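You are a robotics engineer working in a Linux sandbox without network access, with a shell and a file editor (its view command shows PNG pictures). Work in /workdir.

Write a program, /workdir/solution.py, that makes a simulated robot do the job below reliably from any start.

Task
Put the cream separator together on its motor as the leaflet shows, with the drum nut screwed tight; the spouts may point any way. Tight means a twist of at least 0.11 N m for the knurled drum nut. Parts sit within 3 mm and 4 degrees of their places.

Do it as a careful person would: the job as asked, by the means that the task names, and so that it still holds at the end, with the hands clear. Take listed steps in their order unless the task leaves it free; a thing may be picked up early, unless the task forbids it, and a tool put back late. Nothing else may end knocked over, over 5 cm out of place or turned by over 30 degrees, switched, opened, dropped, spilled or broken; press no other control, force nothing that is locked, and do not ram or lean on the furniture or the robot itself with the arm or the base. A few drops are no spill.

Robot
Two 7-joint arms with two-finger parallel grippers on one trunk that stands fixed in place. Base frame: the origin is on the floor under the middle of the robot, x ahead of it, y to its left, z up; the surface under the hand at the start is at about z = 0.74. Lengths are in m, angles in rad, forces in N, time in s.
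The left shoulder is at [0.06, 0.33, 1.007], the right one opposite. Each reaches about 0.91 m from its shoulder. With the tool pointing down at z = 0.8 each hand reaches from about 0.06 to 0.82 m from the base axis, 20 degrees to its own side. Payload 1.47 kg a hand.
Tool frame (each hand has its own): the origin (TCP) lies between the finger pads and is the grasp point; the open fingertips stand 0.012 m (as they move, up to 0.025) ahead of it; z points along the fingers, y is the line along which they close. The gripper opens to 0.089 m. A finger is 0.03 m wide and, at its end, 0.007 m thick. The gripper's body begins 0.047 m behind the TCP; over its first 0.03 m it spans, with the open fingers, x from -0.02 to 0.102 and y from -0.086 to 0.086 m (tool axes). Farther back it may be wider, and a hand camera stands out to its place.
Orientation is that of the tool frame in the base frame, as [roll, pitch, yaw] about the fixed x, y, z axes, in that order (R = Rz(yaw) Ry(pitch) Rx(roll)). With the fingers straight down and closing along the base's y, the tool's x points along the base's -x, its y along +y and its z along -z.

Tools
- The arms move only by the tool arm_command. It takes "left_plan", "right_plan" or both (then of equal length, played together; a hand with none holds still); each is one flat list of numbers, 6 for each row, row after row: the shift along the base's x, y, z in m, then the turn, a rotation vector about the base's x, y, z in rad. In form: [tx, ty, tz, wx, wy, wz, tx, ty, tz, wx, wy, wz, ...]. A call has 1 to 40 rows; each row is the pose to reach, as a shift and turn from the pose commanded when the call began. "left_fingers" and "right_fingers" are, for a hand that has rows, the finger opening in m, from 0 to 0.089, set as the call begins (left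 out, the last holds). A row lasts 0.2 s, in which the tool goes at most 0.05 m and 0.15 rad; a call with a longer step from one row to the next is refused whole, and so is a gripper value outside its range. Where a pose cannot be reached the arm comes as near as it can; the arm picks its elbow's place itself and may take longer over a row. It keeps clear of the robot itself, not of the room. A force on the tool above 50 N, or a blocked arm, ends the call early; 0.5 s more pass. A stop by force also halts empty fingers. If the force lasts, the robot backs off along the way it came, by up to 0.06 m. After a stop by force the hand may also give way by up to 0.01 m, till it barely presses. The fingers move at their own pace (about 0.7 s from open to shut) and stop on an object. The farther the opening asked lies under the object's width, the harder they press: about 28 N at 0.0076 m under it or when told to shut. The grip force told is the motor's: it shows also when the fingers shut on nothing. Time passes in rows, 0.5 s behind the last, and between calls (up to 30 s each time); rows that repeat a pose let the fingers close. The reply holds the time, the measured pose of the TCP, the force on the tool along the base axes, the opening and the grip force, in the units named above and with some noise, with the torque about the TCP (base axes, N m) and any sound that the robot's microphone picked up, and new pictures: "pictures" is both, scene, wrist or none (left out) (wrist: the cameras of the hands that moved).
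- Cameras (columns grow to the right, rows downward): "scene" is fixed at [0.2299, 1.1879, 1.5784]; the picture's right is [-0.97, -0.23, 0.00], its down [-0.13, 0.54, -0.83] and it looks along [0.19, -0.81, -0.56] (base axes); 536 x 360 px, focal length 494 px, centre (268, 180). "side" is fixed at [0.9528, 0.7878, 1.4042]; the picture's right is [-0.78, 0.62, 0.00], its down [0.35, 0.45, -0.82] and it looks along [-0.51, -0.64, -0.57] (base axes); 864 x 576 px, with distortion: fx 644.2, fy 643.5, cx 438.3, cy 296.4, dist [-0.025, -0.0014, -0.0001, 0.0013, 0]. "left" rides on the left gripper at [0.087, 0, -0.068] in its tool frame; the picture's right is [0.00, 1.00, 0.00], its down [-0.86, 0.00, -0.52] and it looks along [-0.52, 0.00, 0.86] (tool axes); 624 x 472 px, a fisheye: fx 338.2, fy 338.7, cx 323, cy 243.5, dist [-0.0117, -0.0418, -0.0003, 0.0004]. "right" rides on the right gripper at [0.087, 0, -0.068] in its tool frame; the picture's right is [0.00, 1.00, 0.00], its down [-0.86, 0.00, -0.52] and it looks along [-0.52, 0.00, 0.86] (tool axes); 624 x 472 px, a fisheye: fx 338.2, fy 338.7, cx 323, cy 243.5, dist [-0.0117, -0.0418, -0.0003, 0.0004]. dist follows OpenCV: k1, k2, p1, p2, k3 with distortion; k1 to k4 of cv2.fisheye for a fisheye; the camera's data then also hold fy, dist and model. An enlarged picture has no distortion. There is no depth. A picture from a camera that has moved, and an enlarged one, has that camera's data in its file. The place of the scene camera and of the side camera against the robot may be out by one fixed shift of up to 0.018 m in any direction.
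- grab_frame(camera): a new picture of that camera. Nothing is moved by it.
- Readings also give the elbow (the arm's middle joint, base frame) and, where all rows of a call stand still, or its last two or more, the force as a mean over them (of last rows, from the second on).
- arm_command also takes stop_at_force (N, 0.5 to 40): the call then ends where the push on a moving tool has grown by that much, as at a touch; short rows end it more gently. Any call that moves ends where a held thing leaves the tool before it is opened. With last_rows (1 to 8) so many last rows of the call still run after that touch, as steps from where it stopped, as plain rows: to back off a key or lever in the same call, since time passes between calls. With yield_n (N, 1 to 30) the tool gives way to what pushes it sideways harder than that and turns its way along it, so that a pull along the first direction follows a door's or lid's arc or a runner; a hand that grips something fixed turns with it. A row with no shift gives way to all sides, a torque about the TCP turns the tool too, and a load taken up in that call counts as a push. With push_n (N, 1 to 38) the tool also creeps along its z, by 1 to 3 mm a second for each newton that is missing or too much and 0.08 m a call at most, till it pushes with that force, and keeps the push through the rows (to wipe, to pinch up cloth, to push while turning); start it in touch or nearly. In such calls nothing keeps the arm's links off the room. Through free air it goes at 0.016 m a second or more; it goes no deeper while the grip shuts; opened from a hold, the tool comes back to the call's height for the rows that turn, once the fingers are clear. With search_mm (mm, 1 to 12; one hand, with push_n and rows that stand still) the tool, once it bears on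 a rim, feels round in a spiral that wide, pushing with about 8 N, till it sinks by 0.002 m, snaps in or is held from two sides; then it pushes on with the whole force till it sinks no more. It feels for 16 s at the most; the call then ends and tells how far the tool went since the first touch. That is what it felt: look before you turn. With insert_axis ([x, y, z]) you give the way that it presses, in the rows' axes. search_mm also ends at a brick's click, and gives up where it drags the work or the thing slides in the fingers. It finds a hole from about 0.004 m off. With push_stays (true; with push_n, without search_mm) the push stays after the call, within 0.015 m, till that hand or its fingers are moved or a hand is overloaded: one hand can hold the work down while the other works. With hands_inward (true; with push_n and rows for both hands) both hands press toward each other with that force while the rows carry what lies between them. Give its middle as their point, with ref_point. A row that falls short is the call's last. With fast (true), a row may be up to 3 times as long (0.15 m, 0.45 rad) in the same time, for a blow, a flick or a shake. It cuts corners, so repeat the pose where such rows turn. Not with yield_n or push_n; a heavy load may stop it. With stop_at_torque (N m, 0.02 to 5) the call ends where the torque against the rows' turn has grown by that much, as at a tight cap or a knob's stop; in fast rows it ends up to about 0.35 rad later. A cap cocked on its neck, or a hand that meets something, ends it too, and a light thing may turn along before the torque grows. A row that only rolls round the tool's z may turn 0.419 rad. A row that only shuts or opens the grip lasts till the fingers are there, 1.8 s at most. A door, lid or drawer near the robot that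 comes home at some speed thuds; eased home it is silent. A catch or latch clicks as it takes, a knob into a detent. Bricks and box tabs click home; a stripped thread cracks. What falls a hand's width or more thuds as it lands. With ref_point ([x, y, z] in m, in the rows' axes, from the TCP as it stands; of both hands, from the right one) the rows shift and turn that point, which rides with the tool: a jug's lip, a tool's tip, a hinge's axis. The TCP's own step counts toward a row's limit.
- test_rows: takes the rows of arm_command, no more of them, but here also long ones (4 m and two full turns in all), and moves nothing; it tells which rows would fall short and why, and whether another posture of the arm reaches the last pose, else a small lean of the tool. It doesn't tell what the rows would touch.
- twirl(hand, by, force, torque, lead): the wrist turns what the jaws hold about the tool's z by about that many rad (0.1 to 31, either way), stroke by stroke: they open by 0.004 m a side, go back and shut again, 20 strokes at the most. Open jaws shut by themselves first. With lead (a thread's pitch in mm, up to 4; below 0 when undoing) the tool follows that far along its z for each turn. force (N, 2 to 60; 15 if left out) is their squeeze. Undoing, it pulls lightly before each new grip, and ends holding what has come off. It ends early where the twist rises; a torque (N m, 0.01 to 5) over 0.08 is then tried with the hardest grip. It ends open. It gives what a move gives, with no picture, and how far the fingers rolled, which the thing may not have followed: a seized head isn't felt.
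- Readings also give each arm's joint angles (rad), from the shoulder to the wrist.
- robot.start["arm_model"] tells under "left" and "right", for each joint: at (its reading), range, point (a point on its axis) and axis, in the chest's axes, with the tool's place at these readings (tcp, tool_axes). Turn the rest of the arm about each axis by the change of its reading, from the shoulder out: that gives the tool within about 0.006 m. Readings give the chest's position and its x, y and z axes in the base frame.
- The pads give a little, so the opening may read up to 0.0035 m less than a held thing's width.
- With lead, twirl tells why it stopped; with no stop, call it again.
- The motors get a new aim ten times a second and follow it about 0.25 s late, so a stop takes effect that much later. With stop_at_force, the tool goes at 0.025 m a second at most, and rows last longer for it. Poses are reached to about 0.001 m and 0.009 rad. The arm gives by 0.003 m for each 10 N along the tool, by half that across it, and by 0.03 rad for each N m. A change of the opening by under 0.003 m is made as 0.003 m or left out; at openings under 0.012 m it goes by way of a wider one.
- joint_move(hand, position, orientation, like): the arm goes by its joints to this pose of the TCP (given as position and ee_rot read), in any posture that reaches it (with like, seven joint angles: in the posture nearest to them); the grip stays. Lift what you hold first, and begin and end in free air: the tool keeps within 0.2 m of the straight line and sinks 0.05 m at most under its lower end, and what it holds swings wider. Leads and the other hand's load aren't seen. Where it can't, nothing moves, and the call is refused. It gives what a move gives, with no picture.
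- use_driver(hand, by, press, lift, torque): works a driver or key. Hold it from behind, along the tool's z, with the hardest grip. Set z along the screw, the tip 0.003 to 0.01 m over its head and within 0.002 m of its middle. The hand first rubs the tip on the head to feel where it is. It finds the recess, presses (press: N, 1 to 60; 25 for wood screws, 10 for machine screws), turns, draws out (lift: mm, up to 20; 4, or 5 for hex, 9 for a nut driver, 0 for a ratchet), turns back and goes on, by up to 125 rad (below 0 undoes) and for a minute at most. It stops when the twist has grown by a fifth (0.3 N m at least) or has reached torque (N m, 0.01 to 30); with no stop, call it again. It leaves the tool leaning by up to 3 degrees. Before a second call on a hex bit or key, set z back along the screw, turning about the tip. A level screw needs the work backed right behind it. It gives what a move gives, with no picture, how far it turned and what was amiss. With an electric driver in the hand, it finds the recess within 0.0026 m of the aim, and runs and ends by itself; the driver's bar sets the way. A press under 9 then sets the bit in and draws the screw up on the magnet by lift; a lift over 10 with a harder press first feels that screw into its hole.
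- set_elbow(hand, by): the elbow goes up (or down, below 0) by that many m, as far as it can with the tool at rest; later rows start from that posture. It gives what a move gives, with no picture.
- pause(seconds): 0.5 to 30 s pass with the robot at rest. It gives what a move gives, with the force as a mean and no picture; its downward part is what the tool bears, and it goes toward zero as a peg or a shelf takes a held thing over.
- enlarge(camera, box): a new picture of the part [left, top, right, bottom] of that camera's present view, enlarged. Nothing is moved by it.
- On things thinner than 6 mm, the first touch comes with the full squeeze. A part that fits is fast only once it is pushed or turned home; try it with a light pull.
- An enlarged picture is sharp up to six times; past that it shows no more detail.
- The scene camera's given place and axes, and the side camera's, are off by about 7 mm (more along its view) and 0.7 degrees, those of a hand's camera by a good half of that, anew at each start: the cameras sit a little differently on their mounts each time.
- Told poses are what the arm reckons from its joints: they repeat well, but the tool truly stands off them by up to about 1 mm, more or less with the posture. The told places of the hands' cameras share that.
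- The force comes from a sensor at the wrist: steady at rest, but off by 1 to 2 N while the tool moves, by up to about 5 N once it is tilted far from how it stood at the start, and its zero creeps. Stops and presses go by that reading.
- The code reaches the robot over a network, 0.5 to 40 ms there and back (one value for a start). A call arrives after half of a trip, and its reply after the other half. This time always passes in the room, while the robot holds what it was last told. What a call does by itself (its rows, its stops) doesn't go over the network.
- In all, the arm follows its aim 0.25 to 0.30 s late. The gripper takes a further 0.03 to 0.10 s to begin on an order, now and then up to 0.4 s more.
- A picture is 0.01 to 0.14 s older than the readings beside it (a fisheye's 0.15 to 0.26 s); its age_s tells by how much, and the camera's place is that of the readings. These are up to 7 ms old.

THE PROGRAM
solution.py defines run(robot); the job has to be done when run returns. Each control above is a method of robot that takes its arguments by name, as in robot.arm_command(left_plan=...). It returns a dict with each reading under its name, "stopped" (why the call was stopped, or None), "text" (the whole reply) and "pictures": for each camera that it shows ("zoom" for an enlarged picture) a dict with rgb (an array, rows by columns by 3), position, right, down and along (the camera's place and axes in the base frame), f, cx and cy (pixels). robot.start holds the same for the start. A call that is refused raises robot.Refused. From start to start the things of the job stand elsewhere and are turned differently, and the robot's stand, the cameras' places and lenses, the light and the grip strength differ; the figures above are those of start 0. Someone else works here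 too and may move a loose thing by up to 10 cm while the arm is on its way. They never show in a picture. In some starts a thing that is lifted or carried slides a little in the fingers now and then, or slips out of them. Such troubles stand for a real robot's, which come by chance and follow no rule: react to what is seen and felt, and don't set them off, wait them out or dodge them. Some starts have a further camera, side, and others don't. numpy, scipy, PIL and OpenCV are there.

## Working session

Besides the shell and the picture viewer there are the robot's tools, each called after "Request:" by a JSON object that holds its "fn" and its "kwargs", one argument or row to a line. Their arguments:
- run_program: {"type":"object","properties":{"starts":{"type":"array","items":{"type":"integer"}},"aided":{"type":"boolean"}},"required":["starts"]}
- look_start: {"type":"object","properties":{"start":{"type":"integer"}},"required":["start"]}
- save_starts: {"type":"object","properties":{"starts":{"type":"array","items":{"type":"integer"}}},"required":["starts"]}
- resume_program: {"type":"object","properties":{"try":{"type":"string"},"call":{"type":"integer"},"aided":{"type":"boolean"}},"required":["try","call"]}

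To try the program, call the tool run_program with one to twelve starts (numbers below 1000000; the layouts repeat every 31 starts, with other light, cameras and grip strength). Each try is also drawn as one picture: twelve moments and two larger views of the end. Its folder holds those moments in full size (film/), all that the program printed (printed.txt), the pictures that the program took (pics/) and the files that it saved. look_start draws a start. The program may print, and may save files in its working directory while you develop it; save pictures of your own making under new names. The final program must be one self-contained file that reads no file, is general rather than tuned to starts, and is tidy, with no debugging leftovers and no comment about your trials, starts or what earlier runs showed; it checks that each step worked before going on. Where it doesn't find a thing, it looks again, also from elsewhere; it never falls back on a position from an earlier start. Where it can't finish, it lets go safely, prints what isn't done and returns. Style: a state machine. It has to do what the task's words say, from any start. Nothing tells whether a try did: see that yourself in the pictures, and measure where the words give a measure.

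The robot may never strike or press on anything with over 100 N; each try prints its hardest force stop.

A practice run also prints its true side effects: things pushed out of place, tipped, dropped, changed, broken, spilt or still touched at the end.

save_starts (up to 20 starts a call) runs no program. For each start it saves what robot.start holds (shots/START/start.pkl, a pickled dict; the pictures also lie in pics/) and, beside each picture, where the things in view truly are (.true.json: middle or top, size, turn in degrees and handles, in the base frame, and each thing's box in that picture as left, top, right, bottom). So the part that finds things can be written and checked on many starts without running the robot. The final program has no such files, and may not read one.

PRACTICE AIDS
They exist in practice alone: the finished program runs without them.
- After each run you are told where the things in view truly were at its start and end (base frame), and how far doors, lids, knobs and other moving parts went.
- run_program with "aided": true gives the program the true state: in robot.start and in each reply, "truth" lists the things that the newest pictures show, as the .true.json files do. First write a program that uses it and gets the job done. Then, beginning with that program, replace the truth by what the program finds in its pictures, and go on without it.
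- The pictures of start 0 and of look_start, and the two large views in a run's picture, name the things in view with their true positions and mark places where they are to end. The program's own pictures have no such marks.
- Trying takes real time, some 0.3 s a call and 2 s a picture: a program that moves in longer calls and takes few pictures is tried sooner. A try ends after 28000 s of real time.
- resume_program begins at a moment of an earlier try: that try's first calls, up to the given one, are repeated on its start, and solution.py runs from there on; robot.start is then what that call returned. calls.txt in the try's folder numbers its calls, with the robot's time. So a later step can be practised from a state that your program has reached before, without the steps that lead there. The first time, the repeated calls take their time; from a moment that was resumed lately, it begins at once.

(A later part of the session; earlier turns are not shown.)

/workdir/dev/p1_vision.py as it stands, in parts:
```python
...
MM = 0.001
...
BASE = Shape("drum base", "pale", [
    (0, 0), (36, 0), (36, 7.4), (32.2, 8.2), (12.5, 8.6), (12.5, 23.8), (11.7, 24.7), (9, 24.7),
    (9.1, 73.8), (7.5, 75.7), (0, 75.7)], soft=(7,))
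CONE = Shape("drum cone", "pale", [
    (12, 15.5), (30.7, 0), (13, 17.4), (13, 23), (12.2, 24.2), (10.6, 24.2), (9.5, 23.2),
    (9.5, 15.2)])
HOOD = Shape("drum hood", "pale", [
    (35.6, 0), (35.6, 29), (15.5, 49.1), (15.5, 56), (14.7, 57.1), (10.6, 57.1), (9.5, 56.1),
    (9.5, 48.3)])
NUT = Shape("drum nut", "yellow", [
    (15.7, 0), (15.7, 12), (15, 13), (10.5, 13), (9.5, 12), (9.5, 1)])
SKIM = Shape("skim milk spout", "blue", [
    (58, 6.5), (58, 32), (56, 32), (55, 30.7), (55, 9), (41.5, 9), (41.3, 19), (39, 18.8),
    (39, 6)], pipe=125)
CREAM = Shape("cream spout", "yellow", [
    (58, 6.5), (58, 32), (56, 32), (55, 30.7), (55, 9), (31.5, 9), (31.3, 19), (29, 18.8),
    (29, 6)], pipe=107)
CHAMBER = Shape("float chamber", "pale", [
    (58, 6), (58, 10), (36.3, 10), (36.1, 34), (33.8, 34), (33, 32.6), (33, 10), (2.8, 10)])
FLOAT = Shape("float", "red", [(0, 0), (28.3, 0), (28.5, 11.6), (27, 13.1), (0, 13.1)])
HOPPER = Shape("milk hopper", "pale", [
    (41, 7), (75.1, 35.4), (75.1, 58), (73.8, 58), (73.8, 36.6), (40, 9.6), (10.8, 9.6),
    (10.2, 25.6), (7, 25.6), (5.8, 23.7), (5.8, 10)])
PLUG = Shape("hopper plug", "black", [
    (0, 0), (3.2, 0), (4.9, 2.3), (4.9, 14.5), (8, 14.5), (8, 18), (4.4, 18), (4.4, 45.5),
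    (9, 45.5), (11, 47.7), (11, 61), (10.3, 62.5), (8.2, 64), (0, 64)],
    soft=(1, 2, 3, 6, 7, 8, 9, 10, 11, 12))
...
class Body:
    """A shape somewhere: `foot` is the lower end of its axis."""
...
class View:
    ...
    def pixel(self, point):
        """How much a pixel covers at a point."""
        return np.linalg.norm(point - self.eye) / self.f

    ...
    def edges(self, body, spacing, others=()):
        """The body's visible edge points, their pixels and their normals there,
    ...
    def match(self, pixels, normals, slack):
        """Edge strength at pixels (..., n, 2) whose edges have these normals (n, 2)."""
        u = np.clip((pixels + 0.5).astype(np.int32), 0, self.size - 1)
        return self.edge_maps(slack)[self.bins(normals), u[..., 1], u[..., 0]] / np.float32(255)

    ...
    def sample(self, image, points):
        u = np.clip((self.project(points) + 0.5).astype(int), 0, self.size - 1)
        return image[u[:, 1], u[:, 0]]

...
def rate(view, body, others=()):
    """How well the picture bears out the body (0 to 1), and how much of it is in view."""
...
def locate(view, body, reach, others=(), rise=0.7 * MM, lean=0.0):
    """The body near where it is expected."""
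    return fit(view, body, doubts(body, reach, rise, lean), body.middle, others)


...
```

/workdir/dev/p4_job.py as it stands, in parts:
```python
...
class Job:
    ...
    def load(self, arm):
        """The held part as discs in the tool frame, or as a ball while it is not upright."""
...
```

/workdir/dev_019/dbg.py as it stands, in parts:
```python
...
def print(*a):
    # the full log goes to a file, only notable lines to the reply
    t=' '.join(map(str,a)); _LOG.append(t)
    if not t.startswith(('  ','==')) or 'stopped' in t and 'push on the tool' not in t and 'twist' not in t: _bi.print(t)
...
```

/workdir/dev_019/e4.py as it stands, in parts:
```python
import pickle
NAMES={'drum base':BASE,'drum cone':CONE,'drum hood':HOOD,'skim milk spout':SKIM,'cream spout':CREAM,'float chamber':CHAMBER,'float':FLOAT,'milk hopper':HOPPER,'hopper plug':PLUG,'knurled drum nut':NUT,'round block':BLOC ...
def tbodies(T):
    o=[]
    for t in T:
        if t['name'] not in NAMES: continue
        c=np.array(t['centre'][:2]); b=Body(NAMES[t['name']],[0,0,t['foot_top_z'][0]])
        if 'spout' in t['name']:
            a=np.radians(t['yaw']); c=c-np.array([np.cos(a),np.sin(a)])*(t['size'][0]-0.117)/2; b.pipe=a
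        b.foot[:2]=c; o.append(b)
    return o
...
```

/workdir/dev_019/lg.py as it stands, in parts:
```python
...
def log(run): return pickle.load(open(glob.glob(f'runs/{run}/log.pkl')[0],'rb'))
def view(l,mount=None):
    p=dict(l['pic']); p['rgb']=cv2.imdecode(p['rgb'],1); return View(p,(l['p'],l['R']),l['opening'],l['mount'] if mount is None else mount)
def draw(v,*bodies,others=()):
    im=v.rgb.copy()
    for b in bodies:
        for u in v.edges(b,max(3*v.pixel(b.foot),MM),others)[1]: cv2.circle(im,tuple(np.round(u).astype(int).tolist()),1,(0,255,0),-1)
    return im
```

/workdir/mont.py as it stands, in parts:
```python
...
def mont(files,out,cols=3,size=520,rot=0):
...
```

```bash
cd /workdir && cat dev/lg.py && cat > dev/t_float.py <<'EOF'
import sys,pickle,glob
for run in sys.argv[1:]:
    L=pickle.load(open(run+'/log.pkl','rb')); print('##',run); last=None
    for l in L:
        if not l.get('truth') or l['state'][1] not in('float','milk hopper','hopper plug'): continue
        T={t['name']:t for t in l['truth']}
        def f(n): 
            return '%s %s'%(n.split()[-1],[round(c*1e3) for c in T[n]['centre'][:2]]) if n in T and T[n]['centre'][2]>0.8 else ''
        s=' '.join(f(n) for n in('float chamber','float','milk hopper','hopper plug'))
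        if s!=last: print(l['n'],l['state'],s)
        last=s
EOF
python3 dev/t_float.py runs/020_start{89,65,88,78,74,81}
```

```text
"""helpers to read the picture logs of dev tries"""
import sys,pickle,glob; sys.path.insert(0,'/workdir')
from sol import *
from mont import mont
np.set_printoptions(precision=2,suppress=True,linewidth=190)
def log(run): return pickle.load(open(glob.glob(f'runs/{run}/log.pkl')[0],'rb'))
def view(l,mount=None):
    p=dict(l['pic']); p['rgb']=cv2.imdecode(p['rgb'],1); return View(p,(l['p'],l['R']),l['opening'],l['mount'] if mount is None else mount)
def draw(v,*bodies,others=()):
    im=v.rgb.copy()
    for b in bodies:
        for u in v.edges(b,max(3*v.pixel(b.foot),MM),others)[1]: cv2.circle(im,tuple(np.round(u).astype(int).tolist()),1,(0,255,0),-1)
    return im
## runs/020_start89
322 ('approach', 'float') chamber [535, 124]   
334 ('seat', 'float') chamber [535, 124] float [535, 125]  
341 ('check', 'float') chamber [535, 124] float [539, 125]  
352 ('check', 'float') chamber [535, 124] float [535, 125]  
395 ('seat', 'milk hopper') chamber [535, 124] float [535, 125] hopper [535, 125] 
402 ('check', 'milk hopper') chamber [535, 124] float [534, 125] hopper [536, 125] 
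409 ('approach', 'hopper plug') chamber [534, 125] float [535, 122] hopper [534, 126] 
420 ('seat', 'hopper plug') chamber [534, 125] float [535, 122] hopper [534, 126] plug [536, 123]
426 ('seat', 'hopper plug') chamber [534, 125] float [535, 122] hopper [534, 126] plug [536, 125]
432 ('seat', 'hopper plug') chamber [534, 125] float [535, 122] hopper [534, 126] plug [535, 124]
438 ('seat', 'hopper plug') chamber [534, 125] float [535, 122] hopper [534, 126] plug [537, 126]
446 ('press', 'hopper plug') chamber [534, 125] float [535, 122] hopper [534, 126] plug [535, 125]
477 ('check', 'hopper plug') chamber [534, 125] float [535, 122] hopper [534, 126] plug [534, 126]
488 ('check', 'hopper plug') chamber [534, 125] float [535, 122] hopper [535, 124] plug [535, 124]
## runs/020_start65
351 ('approach', 'float') chamber [585, 125]   
362 ('seat', 'float') chamber [585, 125] float [586, 124]  
369 ('check', 'float') chamber [585, 125] float [583, 123]  
379 ('check', 'float') chamber [585, 125] float [585, 126]  
396 ('seat', 'milk hopper') chamber [585, 125] float [585, 126] hopper [585, 125] 
403 ('check', 'milk hopper') chamber [585, 125] float [585, 126] hopper [586, 126] 
408 ('approach', 'hopper plug') chamber [586, 125] float [586, 123] hopper [586, 127] 
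419 ('seat', 'hopper plug') chamber [586, 125] float [586, 123] hopper [586, 127] plug [585, 125]
427 ('press', 'hopper plug') chamber [586, 125] float [586, 123] hopper [586, 127] plug [586, 126]
451 ('check', 'hopper plug') chamber [585, 125] float [585, 123] hopper [585, 127] plug [585, 126]
462 ('check', 'hopper plug') chamber [585, 125] float [585, 123] hopper [585, 125] plug [586, 124]
## runs/020_start88
326 ('approach', 'float') chamber [585, 75]   
338 ('seat', 'float') chamber [585, 75] float [585, 75]  
345 ('check', 'float') chamber [585, 75] float [586, 80]  
355 ('check', 'float') chamber [585, 75] float [584, 75]  
372 ('seat', 'milk hopper') chamber [585, 75] float [584, 75] hopper [585, 75] 
385 ('approach', 'hopper plug') chamber [585, 74] float [584, 73] hopper [584, 74] 
396 ('seat', 'hopper plug') chamber [585, 74] float [584, 73] hopper [584, 74] plug [583, 75]
404 ('press', 'hopper plug') chamber [585, 74] float [584, 73] hopper [585, 74] plug [585, 75]
430 ('check', 'hopper plug') chamber [584, 75] float [584, 73] hopper [584, 75] plug [585, 75]
## runs/020_start78
351 ('approach', 'float') chamber [635, 76]   
363 ('seat', 'float') chamber [635, 76] float [636, 76]  
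370 ('check', 'float') chamber [635, 76] float [635, 77]  
380 ('check', 'float') chamber [635, 76] float [634, 75]  
397 ('seat', 'milk hopper') chamber [635, 76] float [634, 75] hopper [635, 75] 
404 ('check', 'milk hopper') chamber [636, 74] float [635, 74] hopper [636, 73] 
415 ('check', 'milk hopper') chamber [636, 74] float [635, 74] hopper [636, 74] 
432 ('seat', 'hopper plug') chamber [636, 74] float [635, 74] hopper [636, 74] plug [636, 76]
441 ('press', 'hopper plug') chamber [636, 74] float [634, 74] hopper [635, 75] plug [635, 76]
468 ('check', 'hopper plug') chamber [634, 76] float [633, 75] hopper [634, 76] plug [634, 76]
479 ('check', 'hopper plug') chamber [635, 77] float [633, 76] hopper [635, 76] plug [636, 76]
## runs/020_start74
317 ('approach', 'float') chamber [535, 25]   
329 ('seat', 'float') chamber [535, 25] float [534, 27]  
336 ('check', 'float') chamber [535, 25] float [534, 26]  
353 ('seat', 'milk hopper') chamber [535, 25] float [534, 26] hopper [535, 24] 
360 ('check', 'milk hopper') chamber [535, 25] float [534, 26] hopper [536, 26] 
367 ('approach', 'hopper plug') chamber [536, 27] float [534, 24] hopper [536, 29] 
378 ('seat', 'hopper plug') chamber [536, 27] float [534, 24] hopper [536, 29] plug [536, 25]
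390 ('seat', 'hopper plug') chamber [536, 27] float [534, 24] hopper [536, 29] plug [536, 26]
396 ('seat', 'hopper plug') chamber [536, 27] float [534, 24] hopper [536, 29] plug [537, 26]
402 ('seat', 'hopper plug') chamber [536, 27] float [534, 24] hopper [536, 28] plug [535, 27]
409 ('set_down', 'hopper plug') chamber [536, 27] float [534, 24] hopper [536, 28] plug [534, 24]
413 ('set_down', 'hopper plug') chamber [536, 27] float [534, 24] hopper [536, 28] plug [466, 304]
422 ('approach', 'hopper plug') chamber [536, 27] float [534, 24] hopper [536, 28] 
433 ('seat', 'hopper plug') chamber [536, 27] float [534, 24] hopper [536, 28] plug [536, 26]
447 ('press', 'hopper plug') chamber [536, 27] float [534, 24] hopper [536, 27] plug [536, 26]
475 ('check', 'hopper plug') chamber [536, 27] float [534, 24] hopper [536, 27] plug [536, 27]
486 ('check', 'hopper plug') chamber [536, 27] float [534, 24] hopper [535, 26] plug [536, 26]
## runs/020_start81
307 ('approach', 'float') chamber [535, 24]   
342 ('seat', 'float') chamber [535, 24] float [535, 24]  
349 ('check', 'float') chamber [535, 24] float [535, 23]  
360 ('check', 'float') chamber [535, 24] float [535, 25]  
377 ('seat', 'milk hopper') chamber [535, 24] float [535, 25] hopper [536, 23] 
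384 ('check', 'milk hopper') chamber [535, 24] float [535, 25] hopper [535, 25] 
392 ('approach', 'hopper plug') chamber [536, 27] float [536, 24] hopper [537, 28] 
405 ('seat', 'hopper plug') chamber [536, 27] float [536, 24] hopper [537, 28] plug [534, 25]
411 ('seat', 'hopper plug') chamber [536, 27] float [536, 24] hopper [537, 28] plug [535, 24]
417 ('seat', 'hopper plug') chamber [536, 27] float [536, 24] hopper [537, 28] plug [533, 23]
423 ('seat', 'hopper plug') chamber [536, 27] float [536, 24] hopper [537, 28] plug [536, 23]
429 ('seat', 'hopper plug') chamber [536, 27] float [536, 24] hopper [537, 28] plug [533, 25]
436 ('set_down', 'hopper plug') chamber [536, 27] float [536, 24] hopper [537, 28] plug [533, 22]
440 ('set_down', 'hopper plug') chamber [536, 27] float [536, 24] hopper [537, 28] plug [466, 302]
449 ('approach', 'hopper plug') chamber [536, 27] float [536, 24] hopper [537, 28] 
460 ('seat', 'hopper plug') chamber [536, 27] float [536, 24] hopper [537, 28] plug [535, 25]
468 ('press', 'hopper plug') chamber [536, 27] float [536, 24] hopper [536, 27] plug [536, 26]
494 ('check', 'hopper plug') chamber [536, 27] float [535, 24] hopper [535, 26] plug [536, 26]
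```

```bash
cd /workdir && for s in 74:355,369 81:379,394 89:398,411 65:399,410 78:410,422; do echo "## $s"; sed -n "${s#*:}p" runs/020_start${s%:*}/calls.txt | cut -c1-260; done; ls runs/020_start74
```

```text
## 74:355,369
355 637.0 s arm_command
356 640.2 s arm_command
357 641.1 s arm_command
358 641.9 s arm_command
359 642.9 s pause
360 642.9 s enlarge
361 645.8 s joint_move
362 647.0 s arm_command
363 648.0 s joint_move
364 650.8 s joint_move
365 652.8 s joint_move
366 653.8 s pause
367 653.8 s grab_frame
368 653.9 s enlarge
369 654.9 s arm_command
## 81:379,394
379 647.7 s arm_command
380 651.2 s arm_command
381 652.1 s arm_command
382 652.9 s arm_command
383 653.9 s pause
384 654.0 s enlarge
385 657.2 s joint_move
386 659.1 s arm_command
387 660.4 s joint_move
388 662.9 s joint_move
389 664.0 s joint_move
390 665.0 s joint_move
391 666.0 s pause
392 666.0 s grab_frame
393 666.2 s enlarge
394 667.2 s arm_command
## 89:398,411
398 687.9 s arm_command
399 688.8 s arm_command
400 689.7 s arm_command
401 690.8 s pause
402 690.8 s enlarge
403 693.8 s joint_move
404 694.7 s arm_command
405 695.8 s joint_move
406 698.9 s joint_move
407 700.8 s joint_move
408 701.8 s pause
409 701.9 s grab_frame
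410 702.0 s enlarge
411 703.1 s arm_command
## 65:399,410
399 721.2 s arm_command
400 722.1 s arm_command
401 723.7 s arm_command
402 724.8 s pause
403 724.8 s enlarge
404 728.9 s joint_move
405 730.1 s arm_command
406 733.1 s joint_move
407 734.1 s pause
408 734.1 s grab_frame
409 734.2 s enlarge
410 735.4 s arm_command
## 78:410,422
410 707.7 s arm_command
411 708.7 s arm_command
412 709.6 s arm_command
413 710.6 s arm_command
414 711.6 s pause
415 711.6 s enlarge
416 714.9 s joint_move
417 716.1 s arm_command
418 718.3 s joint_move
419 719.3 s pause
420 719.3 s grab_frame
421 719.4 s enlarge
422 720.3 s arm_command
calls.txt
film
film.png
full.txt
log.pkl
pics
printed.txt
solution.py
```

```bash
cd /workdir && sed -n '/approach float chamber/,$p' runs/020_start90/full.txt | cut -c1-200 | head -60; cat > /tmp/a.py <<'EOF'
import sys; sys.path.insert(0,'/workdir/dev')
from lg import *
L=log('020_start90'); ims=[]
for l in L:
    if l['state'][1]=='float chamber' and l['state'][0] in('check','revisit') and l['pic']:
        v=view(l); t=[t for t in l['truth'] if t['name']=='float chamber'][0]
        b=Body(CHAMBER,[*t['centre'][:2],0.878]); 
        st=[Body(CREAM,[0.585,-0.075,0.852])]
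        r=[locate(v,b,2.5*MM,h,rise=2*MM,lean=0.03) for h in ([],)]
        print(l['n'],l['state'],l['opening'],l['p']*1e3,[(x.score,x.foot*1e3) for x in r],rate(v,r[0]))
        ims.append(draw(v,r[0]))
        ims.append(v.rgb)
mont(ims[:8],'pics/c90.png',4) if False else cv2.imwrite('pics/c90.png',np.vstack([np.hstack([cv2.resize(i,(480,480)) for i in ims[k:k+4]]) for k in (0,4)])[:,:,::-1])
EOF
OMP_NUM_THREADS=1 python3 /tmp/a.py
```

```text
== approach float chamber call 273 t 535 cpu 49
   found sc 0.74 float chamber [ 428.8 -449.5  739.9] tilt 0.0 sc 0.00 true [ 429. -449.] foot 740 tilt 0 yaw 173.0
   held float chamber [586.5 -75.6 904.7] tilt 0.4 sc 0.62 slid(tool) [ 0.18 -1.05  0.15] open 73.1 true [586. -75.] foot 905 tilt 0 yaw -178.0
   let go at float chamber [585.8 -75.6 878.1] tilt 0.2 sc 0.00 seat 878
   seen float chamber [586.2 -75.8 878.1] tilt 0.3 sc 0.00 err [ 0.54 -0.21  0.11] true [585. -75.] foot 878 tilt 0 yaw -178.0
check: the float chamber is not seen on the motor
== recover float chamber call 296 t 564 cpu 50
== revisit float chamber call 297 t 565 cpu 50
   seen float chamber [586.  -75.8 877.9] tilt 0.3 sc 0.00 err [ 0.41 -0.2  -0.09] true [585. -75.] foot 878 tilt 0 yaw -178.0
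== survey float chamber call 300 t 568 cpu 50
   milk hopper [ 660.  -486.5  740. ] tilt 0.0 sc 0.86 true [ 660. -485.] foot 740 tilt 0 yaw 88.0
   float [403.1  -4.5 740. ] tilt 0.0 sc 0.85 true [402.  -5.] foot 740 tilt 0 yaw -121.0
   hopper plug [ 706.9 -377.5  740. ] tilt 0.0 sc 0.87 true [ 707. -377.] foot 740 tilt 0 yaw 57.0
   round block [ 686.5 -230.2  740. ] tilt 0.0 sc 0.86 true [ 685. -230.] foot 740 tilt 0 yaw -90.0
   sides [-0.62  0.63] back [0.15 0.15 0.42 0.42 0.22 0.22 0.23 0.24 0.25 0.42 0.42 0.42 0.42 0.15]
== seek float chamber call 313 t 580 cpu 59
seek: float chamber [585.9 -75.7 877.8] tilt 0.6 sc 0.69 [586. -76. 895.] true [585. -75.] foot 878 tilt 0 yaw -178.0
   plan right lean 0 side 0 phi 0.8 0.8
== approach float chamber call 324 t 604 cpu 79
     locate sc 0.57 [-0.03 -0.06  0.41] tilt 0.3
approach: the float chamber is not under the hand
== recover float chamber call 330 t 629 cpu 80
== survey float chamber call 331 t 631 cpu 80
   milk hopper [ 660.3 -486.8  740. ] tilt 0.0 sc 0.86 true [ 660. -485.] foot 740 tilt 0 yaw 88.0
   float [402.8  -4.5 740. ] tilt 0.0 sc 0.83 true [402.  -5.] foot 740 tilt 0 yaw -121.0
   hopper plug [ 707.4 -377.6  740. ] tilt 0.0 sc 0.88 true [ 707. -377.] foot 740 tilt 0 yaw 57.0
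   round block [ 686.8 -230.2  740. ] tilt 0.0 sc 0.89 true [ 685. -230.] foot 740 tilt 0 yaw -90.0
   sides [-0.62  0.63] back [0.15 0.15 0.42 0.42 0.22 0.22 0.23 0.24 0.25 0.42 0.42 0.42 0.42 0.15]
== seek float chamber call 344 t 644 cpu 88
seek: float chamber [585.9 -75.7 877.9] tilt 0.2 sc 0.70 [586. -76. 895.] true [585. -75.] foot 878 tilt 0 yaw -178.0
   plan right lean 0 side 0 phi 1.4 0.8
== approach float chamber call 355 t 666 cpu 108
     locate sc 0.61 [-0.16 -0.2   0.18] tilt 0.3
   found sc 0.61 float chamber [585.7 -75.8 878.1] tilt 0.0 sc 0.00 true [585. -75.] foot 878 tilt 0 yaw -178.0
   held float chamber [585.7 -74.7 903.8] tilt 0.2 sc 0.59 slid(tool) [-0.09 -1.11 -0.53] open 72.8 true [585. -74.] foot 904 tilt 0 yaw 148.0
   let go at float chamber [586.6 -75.9 878.1] tilt 0.1 sc 0.00 seat 878
   seen float chamber [586.8 -75.6 878.2] tilt 0.2 sc 0.61 err [ 1.18 -0.01  0.22] true [586. -75.] foot 878 tilt 0 yaw 148.0
== centre float chamber call 377 t 710 cpu 109
     locate sc 0.59 [-0.01 -0.1   0.09] tilt 0.2
   let go at float chamber [586.  -75.9 878.1] tilt 0.2 sc 0.00 seat 878
   seen float chamber [585.5 -75.3 878.1] tilt 0.3 sc 0.00 err [-0.12  0.32  0.13] true [585. -75.] foot 878 tilt 0 yaw 147.0
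check: the float chamber is not seen on the motor
== recover float chamber call 388 t 720 cpu 110
== revisit float chamber call 389 t 722 cpu 110
   seen float chamber [585.6 -75.2 878.2] tilt 0.3 sc 0.00 err [-0.08  0.42  0.23] true [585. -75.] foot 878 tilt 0 yaw 147.0
== survey float chamber call 392 t 724 cpu 110
   milk hopper [ 660.1 -486.7  740. ] tilt 0.0 sc 0.86 true [ 660. -485.] foot 740 tilt 0 yaw 88.0
   float [403.2  -4.3 740. ] tilt 0.0 sc 0.85 true [402.  -5.] foot 740 tilt 0 yaw -121.0
   hopper plug [ 706.9 -377.7  740. ] tilt 0.0 sc 0.84 true [ 707. -377.] foot 740 tilt 0 yaw 57.0
   round block [ 686.7 -230.4  740. ] tilt 0.0 sc 0.87 true [ 685. -230.] foot 740 tilt 0 yaw -90.0
   sides [-0.62  0.63] back [0.15 0.15 0.42 0.42 0.22 0.22 0.23 0.24 0.25 0.42 0.42 0.42 0.42 0.15]
== seek float chamber call 405 t 738 cpu 119
seek: float chamber [585.5 -75.1 877.8] tilt 0.4 sc 0.68 [585. -75. 895.] true [585. -75.] foot 878 tilt 0 yaw 147.0
   plan right lean 0 side 0 phi -0.7 0.2
== approach float chamber call 416 t 761 cpu 138
     locate sc 0.64 [-0.1  -0.42  0.46] tilt 0.3
   found sc 0.64 float chamber [585.4 -75.5 878.3] tilt 0.0 sc 0.00 true [585. -75.] foot 878 tilt 0 yaw 147.0
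   held float chamber [585.5 -75.7 903.3] tilt 0.2 sc 0.60 slid(tool) [-0.2  -0.07  0.71] open 72.5 true [585. -75.] foot 903 tilt 0 yaw -162.0
   let go at float chamber [586.5 -75.4 878.2] tilt 0.3 sc 0.00 seat 878
   seen float chamber [586.2 -75.2 878.2] tilt 0.3 sc 0.00 err [0.57 0.45 0.24] true [586. -74.] foot 878 tilt 0 yaw -162.0
296 ('check', 'float chamber') 0.0856 [586.  -76.6 936.3] [(0.5590737462043762, array([586.18, -75.85, 878.11]))] (0.5590737462043762, np.float64(1.0))
300 ('revisit', 'float chamber') 0.0884 [586.2 -74.9 967.2] [(0.5805255770683289, array([586.03, -75.83, 877.89]))] (0.5805255770683289, np.float64(1.0))
377 ('check', 'float chamber') 0.0853 [587.1 -76.2 938.3] [(0.6007949113845825, array([586.79, -75.64, 878.21]))] (0.6007949113845825, np.float64(1.0))
388 ('check', 'float chamber') 0.0853 [585.6 -76.1 956.1] [(0.554813027381897, array([585.51, -75.32, 878.13]))] (0.554813027381897, np.float64(1.0))
392 ('revisit', 'float chamber') 0.0887 [586.9 -75.4 967.8] [(0.5272743701934814, array([585.61, -75.15, 878.4 ]))] (0.5272743701934814, np.float64(1.0))
437 ('check', 'float chamber') 0.0847 [585.1 -76.  937.4] [(0.5612072944641113, array([586.2 , -75.19, 878.24]))] (0.5612072944641113, np.float64(1.0))
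441 ('revisit', 'float chamber') 0.0887 [585.8 -76.2 966.8] [(0.5171279907226562, array([586.38, -75.25, 877.93]))] (0.5171279907226562, np.float64(1.0))
487 ('check', 'float chamber') 0.0856 [588.4 -76.  938.3] [(0.5649904608726501, array([586.94, -76.14, 878.14]))] (0.5649904608726501, np.float64(1.0))
491 ('revisit', 'float chamber') 0.0887 [585.9 -75.9 968.2] [(0.49750185012817383, array([587.01, -76.1 , 878.28]))] (0.49750185012817383, np.float64(1.0))
536 ('check', 'float chamber') 0.0856 [585.  -76.4 938. ] [(0.5733531713485718, array([586.3 , -75.17, 878.15]))] (0.5733531713485718, np.float64(1.0))
540 ('revisit', 'float chamber') 0.0887 [585.7 -76.  968.4] [(0.5616160035133362, array([586.46, -75.14, 877.9 ]))] (0.5616160035133362, np.float64(1.0))
586 ('check', 'float chamber') 0.0856 [586.3 -75.8 936.7] [(0.6580163836479187, array([586.15, -75.91, 877.97]))] (0.6580163836479187, np.float64(1.0))
```

View /workdir/pics/c90.png

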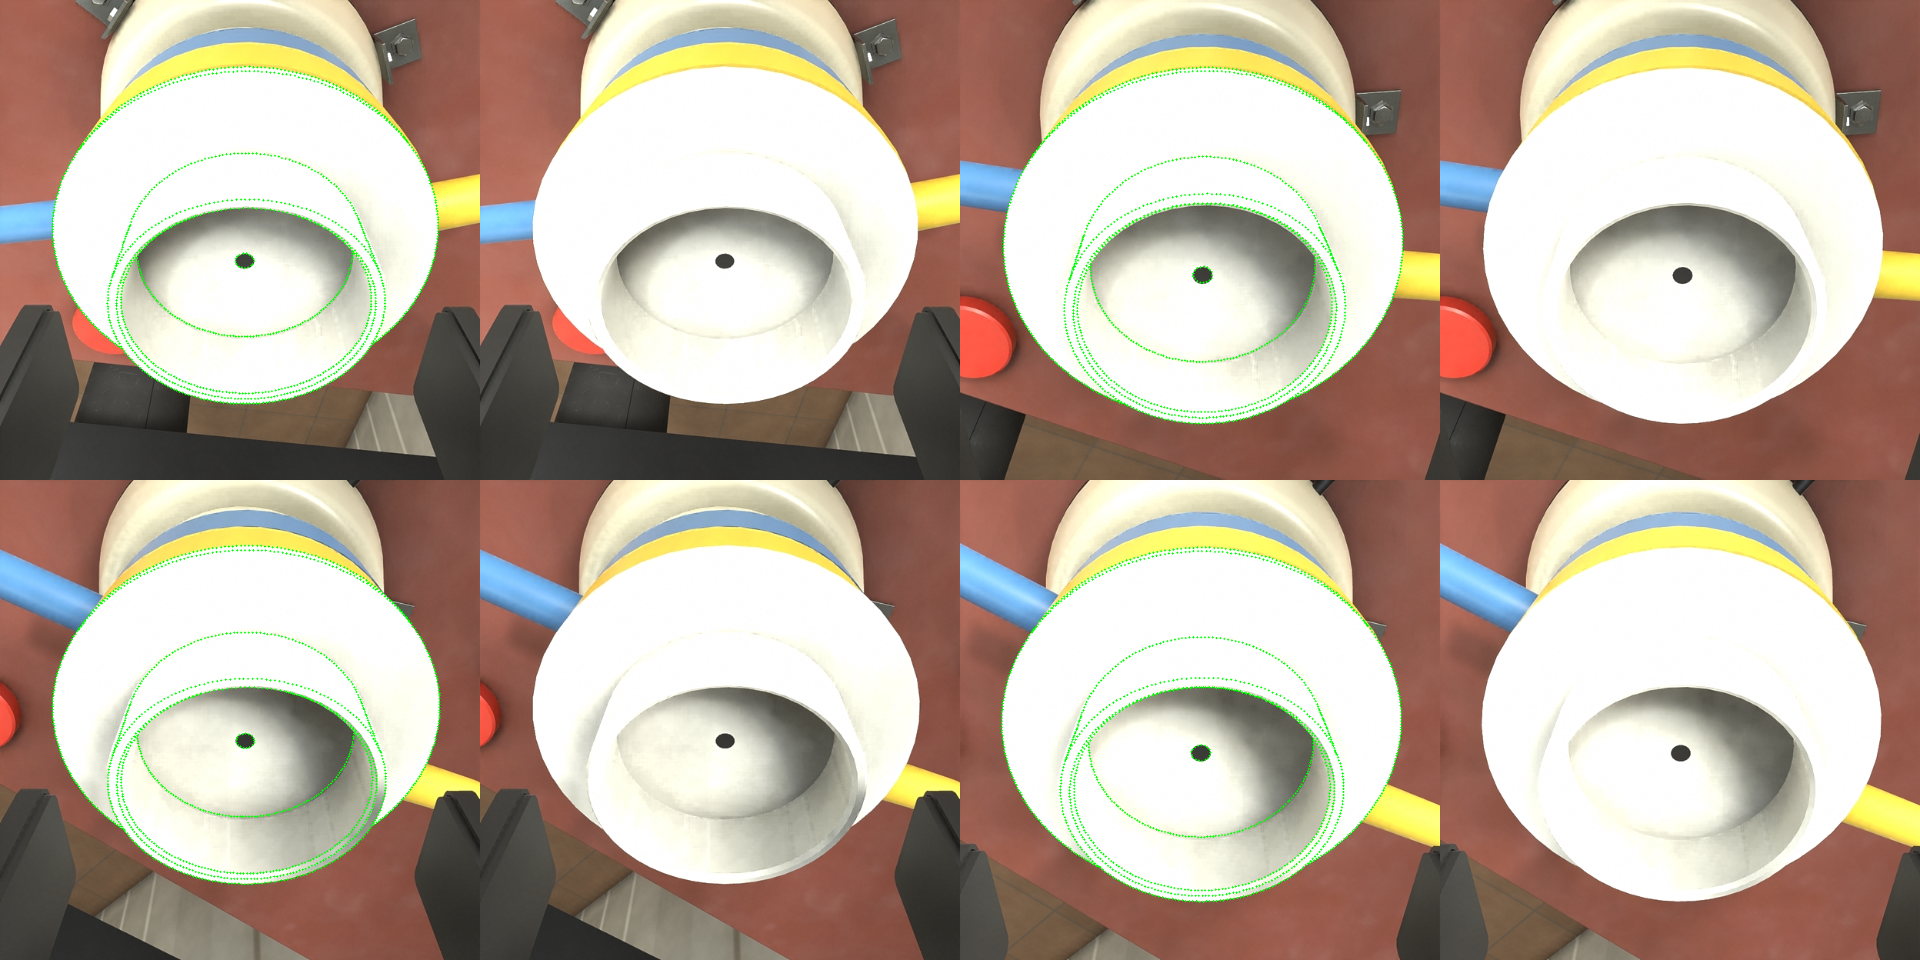

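```bash
cd /workdir && cat > dev/t_scores.py <<'EOF'
import sys,re,glob,collections,numpy as np
D=collections.defaultdict(list)
for f in sorted(sum((glob.glob(f'runs/{r}_*/full.txt') for r in sys.argv[1:]),[])):
    st=None
    for l in open(f):
        if l.startswith('=='): st=l.split()[1]
        m=re.match(r'\s+found sc ([\d.]+) ([a-z ]+) \[',l)
        if m: D['found',m[2]].append((float(m[1]),f.split('/')[1])); continue
        m=re.match(r'\s+(held|seen) ([a-z ]+) \[.*? sc ([\d.]+)',l)
        if m: D[m[1],m[2]].append((float(m[3]),f.split('/')[1])); continue
        m=re.match(r'   ([a-z ]+) \[.*? sc ([\d.]+)',l)
        if m and st=='survey' and 'let go' not in l: D['survey',m[1]].append((float(m[2]),f.split('/')[1]))
for k in sorted(D):
    v=sorted(D[k]); print('%-7s %-16s n %3d med %.2f low'%(*k,len(v),np.median([x[0] for x in v])),' '.join('%.2f(%s)'%(a,b.split('start')[1]) for a,b in v[:5]))
EOF
python3 dev/t_scores.py 016 020
```

```text
found   cream spout      n  10 med 0.81 low 0.76(70) 0.77(65) 0.80(74) 0.80(88) 0.81(87)
found   drum base        n  11 med 0.86 low 0.80(65) 0.84(78) 0.85(65) 0.85(87) 0.86(70)
found   drum cone        n  31 med 0.88 low 0.75(90) 0.79(65) 0.83(65) 0.83(65) 0.84(78)
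found   drum hood        n  11 med 0.82 low 0.78(87) 0.79(65) 0.79(65) 0.80(88) 0.81(78)
found   drum nut         n  11 med 0.84 low 0.63(65) 0.76(88) 0.81(89) 0.82(78) 0.83(70)
found   float            n  11 med 0.73 low 0.66(87) 0.69(65) 0.71(70) 0.71(78) 0.73(74)
found   float chamber    n  16 med 0.74 low 0.61(90) 0.64(90) 0.70(90) 0.70(90) 0.70(90)
found   hopper plug      n  12 med 0.83 low 0.74(78) 0.76(65) 0.78(70) 0.79(74) 0.80(83)
found   milk hopper      n  11 med 0.84 low 0.78(65) 0.79(87) 0.82(83) 0.83(70) 0.83(74)
found   skim milk spout  n  11 med 0.81 low 0.77(65) 0.78(78) 0.79(87) 0.81(83) 0.81(89)
held    cream spout      n  20 med 0.84 low 0.73(65) 0.76(44) 0.76(53) 0.77(70) 0.77(74)
held    drum base        n  20 med 0.81 low 0.75(65) 0.76(78) 0.76(89) 0.77(70) 0.78(53)
held    drum cone        n  60 med 0.84 low 0.72(78) 0.72(87) 0.75(78) 0.75(83) 0.76(65)
held    drum hood        n  20 med 0.83 low 0.72(78) 0.75(65) 0.79(46) 0.80(70) 0.81(44)
held    drum nut         n  19 med 0.75 low 0.64(65) 0.71(87) 0.72(89) 0.73(70) 0.73(90)
held    float            n  19 med 0.74 low 0.66(53) 0.67(46) 0.67(78) 0.68(87) 0.70(55)
held    float chamber    n  24 med 0.69 low 0.59(90) 0.60(90) 0.62(90) 0.64(90) 0.65(90)
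held    hopper plug      n  40 med 0.81 low 0.74(65) 0.75(74) 0.76(74) 0.76(81) 0.76(81)
held    milk hopper      n  19 med 0.85 low 0.80(87) 0.81(44) 0.81(55) 0.82(83) 0.83(48)
held    skim milk spout  n  19 med 0.83 low 0.71(48) 0.75(81) 0.76(70) 0.76(87) 0.78(83)
seen    cream spout      n  20 med 0.81 low 0.70(53) 0.75(65) 0.75(70) 0.75(83) 0.76(44)
seen    drum base        n  20 med 0.82 low 0.72(65) 0.79(74) 0.80(53) 0.80(70) 0.80(83)
seen    drum cone        n  60 med 0.80 low 0.69(78) 0.72(65) 0.72(65) 0.73(70) 0.74(44)
seen    drum hood        n  22 med 0.83 low 0.72(65) 0.77(44) 0.80(78) 0.80(81) 0.81(53)
seen    drum nut         n  22 med 0.78 low 0.33(51) 0.56(51) 0.57(51) 0.72(55) 0.72(65)
seen    float            n  37 med 0.86 low 0.79(53) 0.80(44) 0.80(87) 0.81(55) 0.81(78)
seen    float chamber    n  31 med 0.68 low 0.00(90) 0.00(90) 0.00(90) 0.00(90) 0.00(90)
seen    hopper plug      n  46 med 0.87 low 0.80(65) 0.80(78) 0.81(55) 0.82(65) 0.82(65)
seen    milk hopper      n  21 med 0.84 low 0.80(65) 0.81(44) 0.82(55) 0.82(83) 0.83(53)
seen    skim milk spout  n  20 med 0.80 low 0.74(48) 0.74(83) 0.75(78) 0.76(70) 0.76(81)
survey  cream spout      n  34 med 0.85 low 0.79(55) 0.80(44) 0.80(55) 0.80(87) 0.82(45)
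survey  drum base        n  23 med 0.76 low 0.66(65) 0.68(65) 0.69(55) 0.71(48) 0.71(74)
survey  drum cone        n  72 med 0.81 low 0.67(90) 0.68(65) 0.69(65) 0.70(65) 0.70(65)
survey  drum hood        n  28 med 0.80 low 0.51(48) 0.76(48) 0.76(78) 0.77(65) 0.77(78)
survey  drum nut         n  29 med 0.86 low 0.71(65) 0.72(65) 0.72(65) 0.76(70) 0.80(44)
survey  float            n  44 med 0.85 low 0.80(48) 0.80(48) 0.80(48) 0.81(45) 0.81(45)
survey  float chamber    n  35 med 0.84 low 0.79(87) 0.80(55) 0.80(55) 0.81(44) 0.81(48)
survey  hopper plug      n  47 med 0.81 low 0.68(55) 0.69(65) 0.70(55) 0.70(65) 0.72(65)
survey  milk hopper      n  47 med 0.86 low 0.76(45) 0.77(45) 0.77(65) 0.78(65) 0.78(65)
survey  round block      n  47 med 0.86 low 0.80(83) 0.81(88) 0.82(65) 0.82(65) 0.82(74)
survey  skim milk spout  n  34 med 0.83 low 0.77(65) 0.77(65) 0.78(65) 0.78(78) 0.78(78)
```

```bash
cd /workdir && cat > /tmp/a.py <<'EOF'
import sys; sys.path.insert(0,'/workdir/dev')
from lg import *
import os
for run in sorted(glob.glob('runs/020_*'))+sorted(glob.glob('runs/016_*')):
    L=log(os.path.basename(run)); o=[]
    for l in L:
        if l['state'][1]=='float chamber' and l['state'][0] in('check','seat') and l['pic']:
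            v=view(l); t=[t for t in l['truth'] if t['name']=='float chamber'][0]
            b=Body(CHAMBER,[*t['centre'][:2],t['foot_top_z'][0]]); r=locate(v,b,2.5*MM,[],rise=2*MM,lean=0.03)
            pts,px,nr,sh=v.edges(r,max(3*v.pixel(r.foot),MM)); m=v.match(px,nr,1)
            s=[]
            for th in (250,240):
                g=cv2.erode((v.rgb.min(2)>th).astype(np.uint8),np.ones((5,5),np.uint8)); bl=v.sample(g,pts)>0
                s.append('%.2f/%.2f(%.2f)'%(bl.mean(),m[~bl].mean(),m[bl].mean() if bl.any() else 0))
            o.append('%s sc %.2f %s p99 %s gr %.3f'%(l['state'][0],r.score,' '.join(s),np.percentile(v.rgb.reshape(-1,3),97,axis=0).astype(int),v.grain))
    print(run[5:],' | '.join(o[:2]))
EOF
OMP_NUM_THREADS=1 python3 /tmp/a.py
```

```text
020_start65 seat sc 0.67 0.00/0.67(0.00) 0.00/0.67(0.00) p99 [248 240 226] gr 0.082 | check sc 0.70 0.00/0.70(0.00) 0.00/0.70(0.00) p99 [251 243 228] gr 0.078
020_start70 seat sc 0.70 0.00/0.70(0.00) 0.00/0.70(0.00) p99 [199 185 170] gr 0.072 | check sc 0.71 0.00/0.71(0.00) 0.00/0.71(0.00) p99 [202 188 172] gr 0.068
020_start74 seat sc 0.69 0.02/0.70(0.00) 0.06/0.73(0.08) p99 [255 255 252] gr 0.048 | check sc 0.71 0.00/0.71(0.00) 0.00/0.71(0.00) p99 [225 223 217] gr 0.048
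020_start78 seat sc 0.76 0.00/0.76(0.00) 0.00/0.76(0.00) p99 [202 186 171] gr 0.054 | check sc 0.74 0.00/0.74(0.00) 0.00/0.74(0.00) p99 [225 207 190] gr 0.052
020_start81 seat sc 0.70 0.00/0.70(0.00) 0.00/0.70(0.00) p99 [211 209 206] gr 0.062 | check sc 0.69 0.00/0.69(0.00) 0.00/0.69(0.00) p99 [225 222 220] gr 0.059
020_start83 seat sc 0.69 0.00/0.69(0.00) 0.00/0.69(0.00) p99 [238 228 210] gr 0.090 | check sc 0.68 0.00/0.68(0.00) 0.00/0.68(0.00) p99 [254 248 227] gr 0.082
020_start87 seat sc 0.69 0.00/0.69(0.00) 0.00/0.69(0.00) p99 [213 203 207] gr 0.084 | check sc 0.65 0.00/0.65(0.00) 0.00/0.65(0.00) p99 [209 200 201] gr 0.080
020_start88 seat sc 0.73 0.00/0.73(0.00) 0.00/0.73(0.00) p99 [196 195 191] gr 0.079 | check sc 0.71 0.00/0.71(0.00) 0.00/0.71(0.00) p99 [184 183 178] gr 0.076
020_start89 seat sc 0.77 0.00/0.77(0.00) 0.00/0.77(0.00) p99 [163 156 138] gr 0.057 | check sc 0.74 0.00/0.74(0.00) 0.00/0.74(0.00) p99 [189 180 158] gr 0.054
020_start90 seat sc 0.62 0.14/0.72(0.00) 0.19/0.76(0.02) p99 [255 255 255] gr 0.047 | check sc 0.56 0.28/0.78(0.00) 0.35/0.84(0.03) p99 [255 255 255] gr 0.041
016_start40 seat sc 0.75 0.00/0.75(0.00) 0.00/0.75(0.00) p99 [170 169 170] gr 0.064 | check sc 0.73 0.00/0.73(0.00) 0.00/0.73(0.00) p99 [202 203 204] gr 0.059
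016_start44 seat sc 0.71 0.01/0.72(0.00) 0.07/0.75(0.14) p99 [254 253 250] gr 0.053 | check sc 0.73 0.00/0.73(0.00) 0.00/0.74(0.55) p99 [243 241 237] gr 0.051
016_start45 seat sc 0.79 0.00/0.79(0.00) 0.00/0.79(0.00) p99 [237 239 223] gr 0.053 | check sc 0.72 0.09/0.80(0.00) 0.11/0.81(0.03) p99 [255 255 254] gr 0.050
016_start46 seat sc 0.73 0.00/0.73(0.00) 0.00/0.73(0.00) p99 [153 144 130] gr 0.080 | check sc 0.72 0.00/0.72(0.00) 0.00/0.72(0.00) p99 [153 146 134] gr 0.076
016_start48 seat sc 0.75 0.00/0.75(0.00) 0.00/0.75(0.00) p99 [218 200 185] gr 0.050 | check sc 0.74 0.00/0.74(0.00) 0.00/0.74(0.00) p99 [247 229 214] gr 0.049
016_start49 seat sc 0.70 0.00/0.70(0.00) 0.00/0.70(0.00) p99 [246 237 225] gr 0.057 | check sc 0.74 0.00/0.74(0.00) 0.00/0.74(0.00) p99 [226 217 206] gr 0.054
016_start51 
016_start53 seat sc 0.67 0.00/0.67(0.00) 0.00/0.67(0.00) p99 [201 187 174] gr 0.092 | check sc 0.70 0.00/0.70(0.00) 0.00/0.70(0.00) p99 [193 183 172] gr 0.087
016_start54 seat sc 0.69 0.00/0.69(0.00) 0.02/0.71(0.08) p99 [254 253 245] gr 0.061 | check sc 0.72 0.00/0.72(0.00) 0.01/0.72(0.23) p99 [247 244 237] gr 0.058
016_start55 seat sc 0.69 0.00/0.69(0.00) 0.00/0.69(0.00) p99 [230 212 192] gr 0.080 | check sc 0.64 0.00/0.64(0.00) 0.00/0.64(0.00) p99 [243 226 206] gr 0.073
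```

```bash
cd /workdir && cat > dev/t_edges.py <<'EOF'
"""mean match per profile corner, over the logged close pictures"""
import sys; sys.path.insert(0,'/workdir/dev')
from lg import *
import os,collections
NAMES={'drum base':BASE,'drum cone':CONE,'drum hood':HOOD,'skim milk spout':SKIM,'cream spout':CREAM,'float chamber':CHAMBER,'float':FLOAT,'milk hopper':HOPPER,'hopper plug':PLUG,'knurled drum nut':NUT}
S=collections.defaultdict(lambda:collections.defaultdict(list))
for run in sorted(glob.glob('runs/020_*')):
    L=log(os.path.basename(run)); done=set()
    for l in L:
        st,nm=l['state']
        if st not in('check','seat','approach') or not l['pic'] or l['pic'].get('model')=='fisheye' or (st,nm) in done: continue
        done.add((st,nm))
        ts=[t for t in l['truth'] if t['name'] in NAMES and NAMES[t['name']].name==nm]
        if not ts or 'spout' in nm: continue
        t=min(ts,key=lambda t:np.linalg.norm(np.array(t['centre'])-l['p'])); sh=NAMES[t['name']]
        v=view(l); b=Body(sh,[*t['centre'][:2],t['foot_top_z'][0]]); r=locate(v,b,3*MM,[],rise=2*MM,lean=0.03)
        if r.score<0.5: continue
        pts,px,nr,_=v.edges(r,max(3*v.pixel(r.foot),MM)); m=v.match(px,nr,1)
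        own=(pts-r.foot)@r.frame; rz=np.c_[np.hypot(own[:,0],own[:,1]),own[:,2]]
        d=np.linalg.norm(rz[:,None]-sh.profile,axis=2); k=np.where(d.min(1)<1e-5,d.argmin(1),-1)
        for i in set(k): S[nm,st][i].append((m[k==i].mean(),(k==i).mean()))
for key in sorted(S):
    sh=[s for s in NAMES.values() if s.name==key[0]][0]
    print(*key,' '.join('%s:%.2f(%.0f%%)'%('side' if i<0 else '%g,%g'%tuple((sh.profile[i]*1e3).round(1)),*(np.mean(v,0)*[1,100])) for i,v in sorted(S[key].items())))
EOF
OMP_NUM_THREADS=1 python3 dev/t_edges.py
```

```text
drum base approach side:0.88(17%) 36,0:0.66(10%) 36,7.4:0.91(24%) 32.2,8.2:0.94(21%) 12.5,8.6:0.66(4%) 12.5,23.8:0.89(7%) 11.7,24.7:0.84(6%) 9.1,73.8:0.82(7%) 7.5,75.7:0.91(6%)
drum base check side:0.79(17%) 36,0:0.93(10%) 36,7.4:0.72(24%) 32.2,8.2:0.94(21%) 12.5,8.6:0.56(4%) 12.5,23.8:0.84(7%) 11.7,24.7:0.76(6%) 9,24.7:0.39(0%) 9.1,73.8:0.71(6%) 7.5,75.7:0.84(6%)
drum base seat side:0.77(12%) 36,0:0.70(14%) 36,7.4:0.82(27%) 32.2,8.2:0.90(23%) 12.5,8.6:0.50(6%) 12.5,23.8:0.81(7%) 11.7,24.7:0.80(6%) 9,24.7:0.73(0%) 9.1,73.8:0.58(3%) 7.5,75.7:0.86(3%)
drum cone approach side:0.76(2%) 30.7,0:0.81(35%) 13,17.4:0.93(7%) 13,23:0.82(15%) 12.2,24.2:0.91(14%) 10.6,24.2:0.91(12%) 9.5,23.2:0.94(11%) 9.5,15.2:0.83(5%)
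drum cone check side:0.70(2%) 30.7,0:0.72(35%) 13,17.4:0.89(7%) 13,23:0.68(13%) 12.2,24.2:0.58(14%) 10.6,24.2:0.62(13%) 9.5,23.2:0.52(11%) 9.5,15.2:0.13(5%)
drum cone seat side:0.85(1%) 30.7,0:0.78(30%) 13,17.4:0.86(7%) 13,23:0.74(9%) 12.2,24.2:0.88(16%) 10.6,24.2:0.84(17%) 9.5,23.2:0.84(15%) 9.5,15.2:0.84(6%)
drum hood approach side:0.80(9%) 35.6,0:0.51(14%) 35.6,29:0.85(28%) 15.5,49.1:0.94(6%) 15.5,56:0.85(11%) 14.7,57.1:0.89(12%) 10.6,57.1:0.90(9%) 9.5,56.1:0.94(8%) 9.5,48.3:0.93(4%)
drum hood check side:0.83(10%) 35.6,0:0.52(14%) 35.6,29:0.90(28%) 15.5,49.1:0.90(6%) 15.5,56:0.79(11%) 14.7,57.1:0.72(12%) 10.6,57.1:0.61(9%) 9.5,56.1:0.46(8%) 9.5,48.3:0.16(4%)
drum hood seat side:0.75(10%) 35.6,0:0.72(14%) 35.6,29:0.88(23%) 15.5,49.1:0.86(6%) 15.5,56:0.85(8%) 14.7,57.1:0.89(13%) 10.6,57.1:0.82(11%) 9.5,56.1:0.78(10%) 9.5,48.3:0.58(4%)
drum nut approach side:0.66(6%) 15.7,0:0.71(11%) 15.7,12:0.84(24%) 15,13:0.87(23%) 10.5,13:0.90(16%) 9.5,12:0.86(14%) 9.5,1:0.78(6%)
drum nut check side:0.65(7%) 15.7,0:0.75(11%) 15.7,12:0.78(22%) 15,13:0.88(24%) 10.5,13:0.91(16%) 9.5,12:0.82(15%) 9.5,1:0.10(6%)
drum nut seat side:0.63(2%) 15.7,0:0.36(12%) 15.7,12:0.69(14%) 15,13:0.78(26%) 10.5,13:0.81(21%) 9.5,12:0.82(19%) 9.5,1:0.86(6%)
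float approach side:0.85(5%) 28.3,0:0.71(15%) 28.5,11.6:0.86(41%) 27,13.1:0.61(39%)
float check side:0.81(5%) 28.3,0:0.38(15%) 28.5,11.6:0.80(41%) 27,13.1:0.86(39%)
float seat side:0.86(6%) 28.3,0:0.38(19%) 28.5,11.6:0.78(29%) 27,13.1:0.82(45%)
float chamber approach side:0.45(4%) 58,6:0.96(7%) 58,10:0.96(26%) 36.3,10:0.60(6%) 36.1,34:0.67(16%) 33.8,34:0.59(15%) 33,32.6:0.87(15%) 33,10:0.58(9%) 2.8,10:0.97(1%)
float chamber check side:0.29(4%) 58,6:0.93(8%) 58,10:0.84(22%) 36.3,10:0.55(7%) 36.1,34:0.71(18%) 33.8,34:0.52(17%) 33,32.6:0.83(16%) 33,10:0.41(9%) 2.8,10:0.97(1%)
float chamber seat side:0.54(5%) 58,6:0.96(9%) 58,10:0.77(16%) 36.3,10:0.62(7%) 36.1,34:0.79(18%) 33.8,34:0.65(19%) 33,32.6:0.73(16%) 33,10:0.41(9%) 2.8,10:0.97(2%)
hopper plug approach side:0.84(29%) 4.9,2.3:0.45(6%) 8,14.5:0.78(12%) 8,18:0.77(19%) 4.4,18:0.75(0%) 9,45.5:0.76(3%) 11,47.7:0.85(15%) 11,61:0.90(8%) 10.3,62.5:0.90(10%) 8.2,64:0.91(1%)
hopper plug check side:0.85(28%) 4.9,2.3:0.34(7%) 8,14.5:0.84(12%) 8,18:0.84(19%) 4.4,18:0.80(0%) 11,47.7:0.89(16%) 11,61:0.96(8%) 10.3,62.5:0.97(10%)
hopper plug seat side:0.84(31%) 3.2,0:0.15(2%) 4.9,2.3:0.61(7%) 8,14.5:0.81(13%) 8,18:0.80(21%) 4.4,18:0.68(1%) 9,45.5:0.75(6%) 11,47.7:0.85(11%) 11,61:0.72(3%) 10.3,62.5:0.85(9%) 8.2,64:0.73(6%)
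milk hopper approach side:0.67(4%) 75.1,35.4:0.76(4%) 75.1,58:0.83(23%) 73.8,58:0.87(23%) 73.8,36.6:0.92(19%) 40,9.6:0.83(15%) 10.8,9.6:0.60(2%) 10.2,25.6:0.79(4%) 7,25.6:0.79(3%) 5.8,23.7:0.80(2%) 5.8,10:0.59(1%)
milk hopper check side:0.67(5%) 75.1,35.4:0.86(6%) 75.1,58:0.79(21%) 73.8,58:0.95(21%) 73.8,36.6:0.88(19%) 40,9.6:0.90(15%) 10.8,9.6:0.60(2%) 10.2,25.6:0.70(5%) 7,25.6:0.83(3%) 5.8,23.7:0.90(2%) 5.8,10:0.81(0%)
milk hopper seat side:0.69(4%) 75.1,35.4:0.83(7%) 75.1,58:0.76(23%) 73.8,58:0.96(23%) 73.8,36.6:0.90(15%) 40,9.6:0.90(15%) 10.8,9.6:0.64(2%) 10.2,25.6:0.72(5%) 7,25.6:0.80(4%) 5.8,23.7:0.88(2%) 5.8,10:0.82(1%)
```

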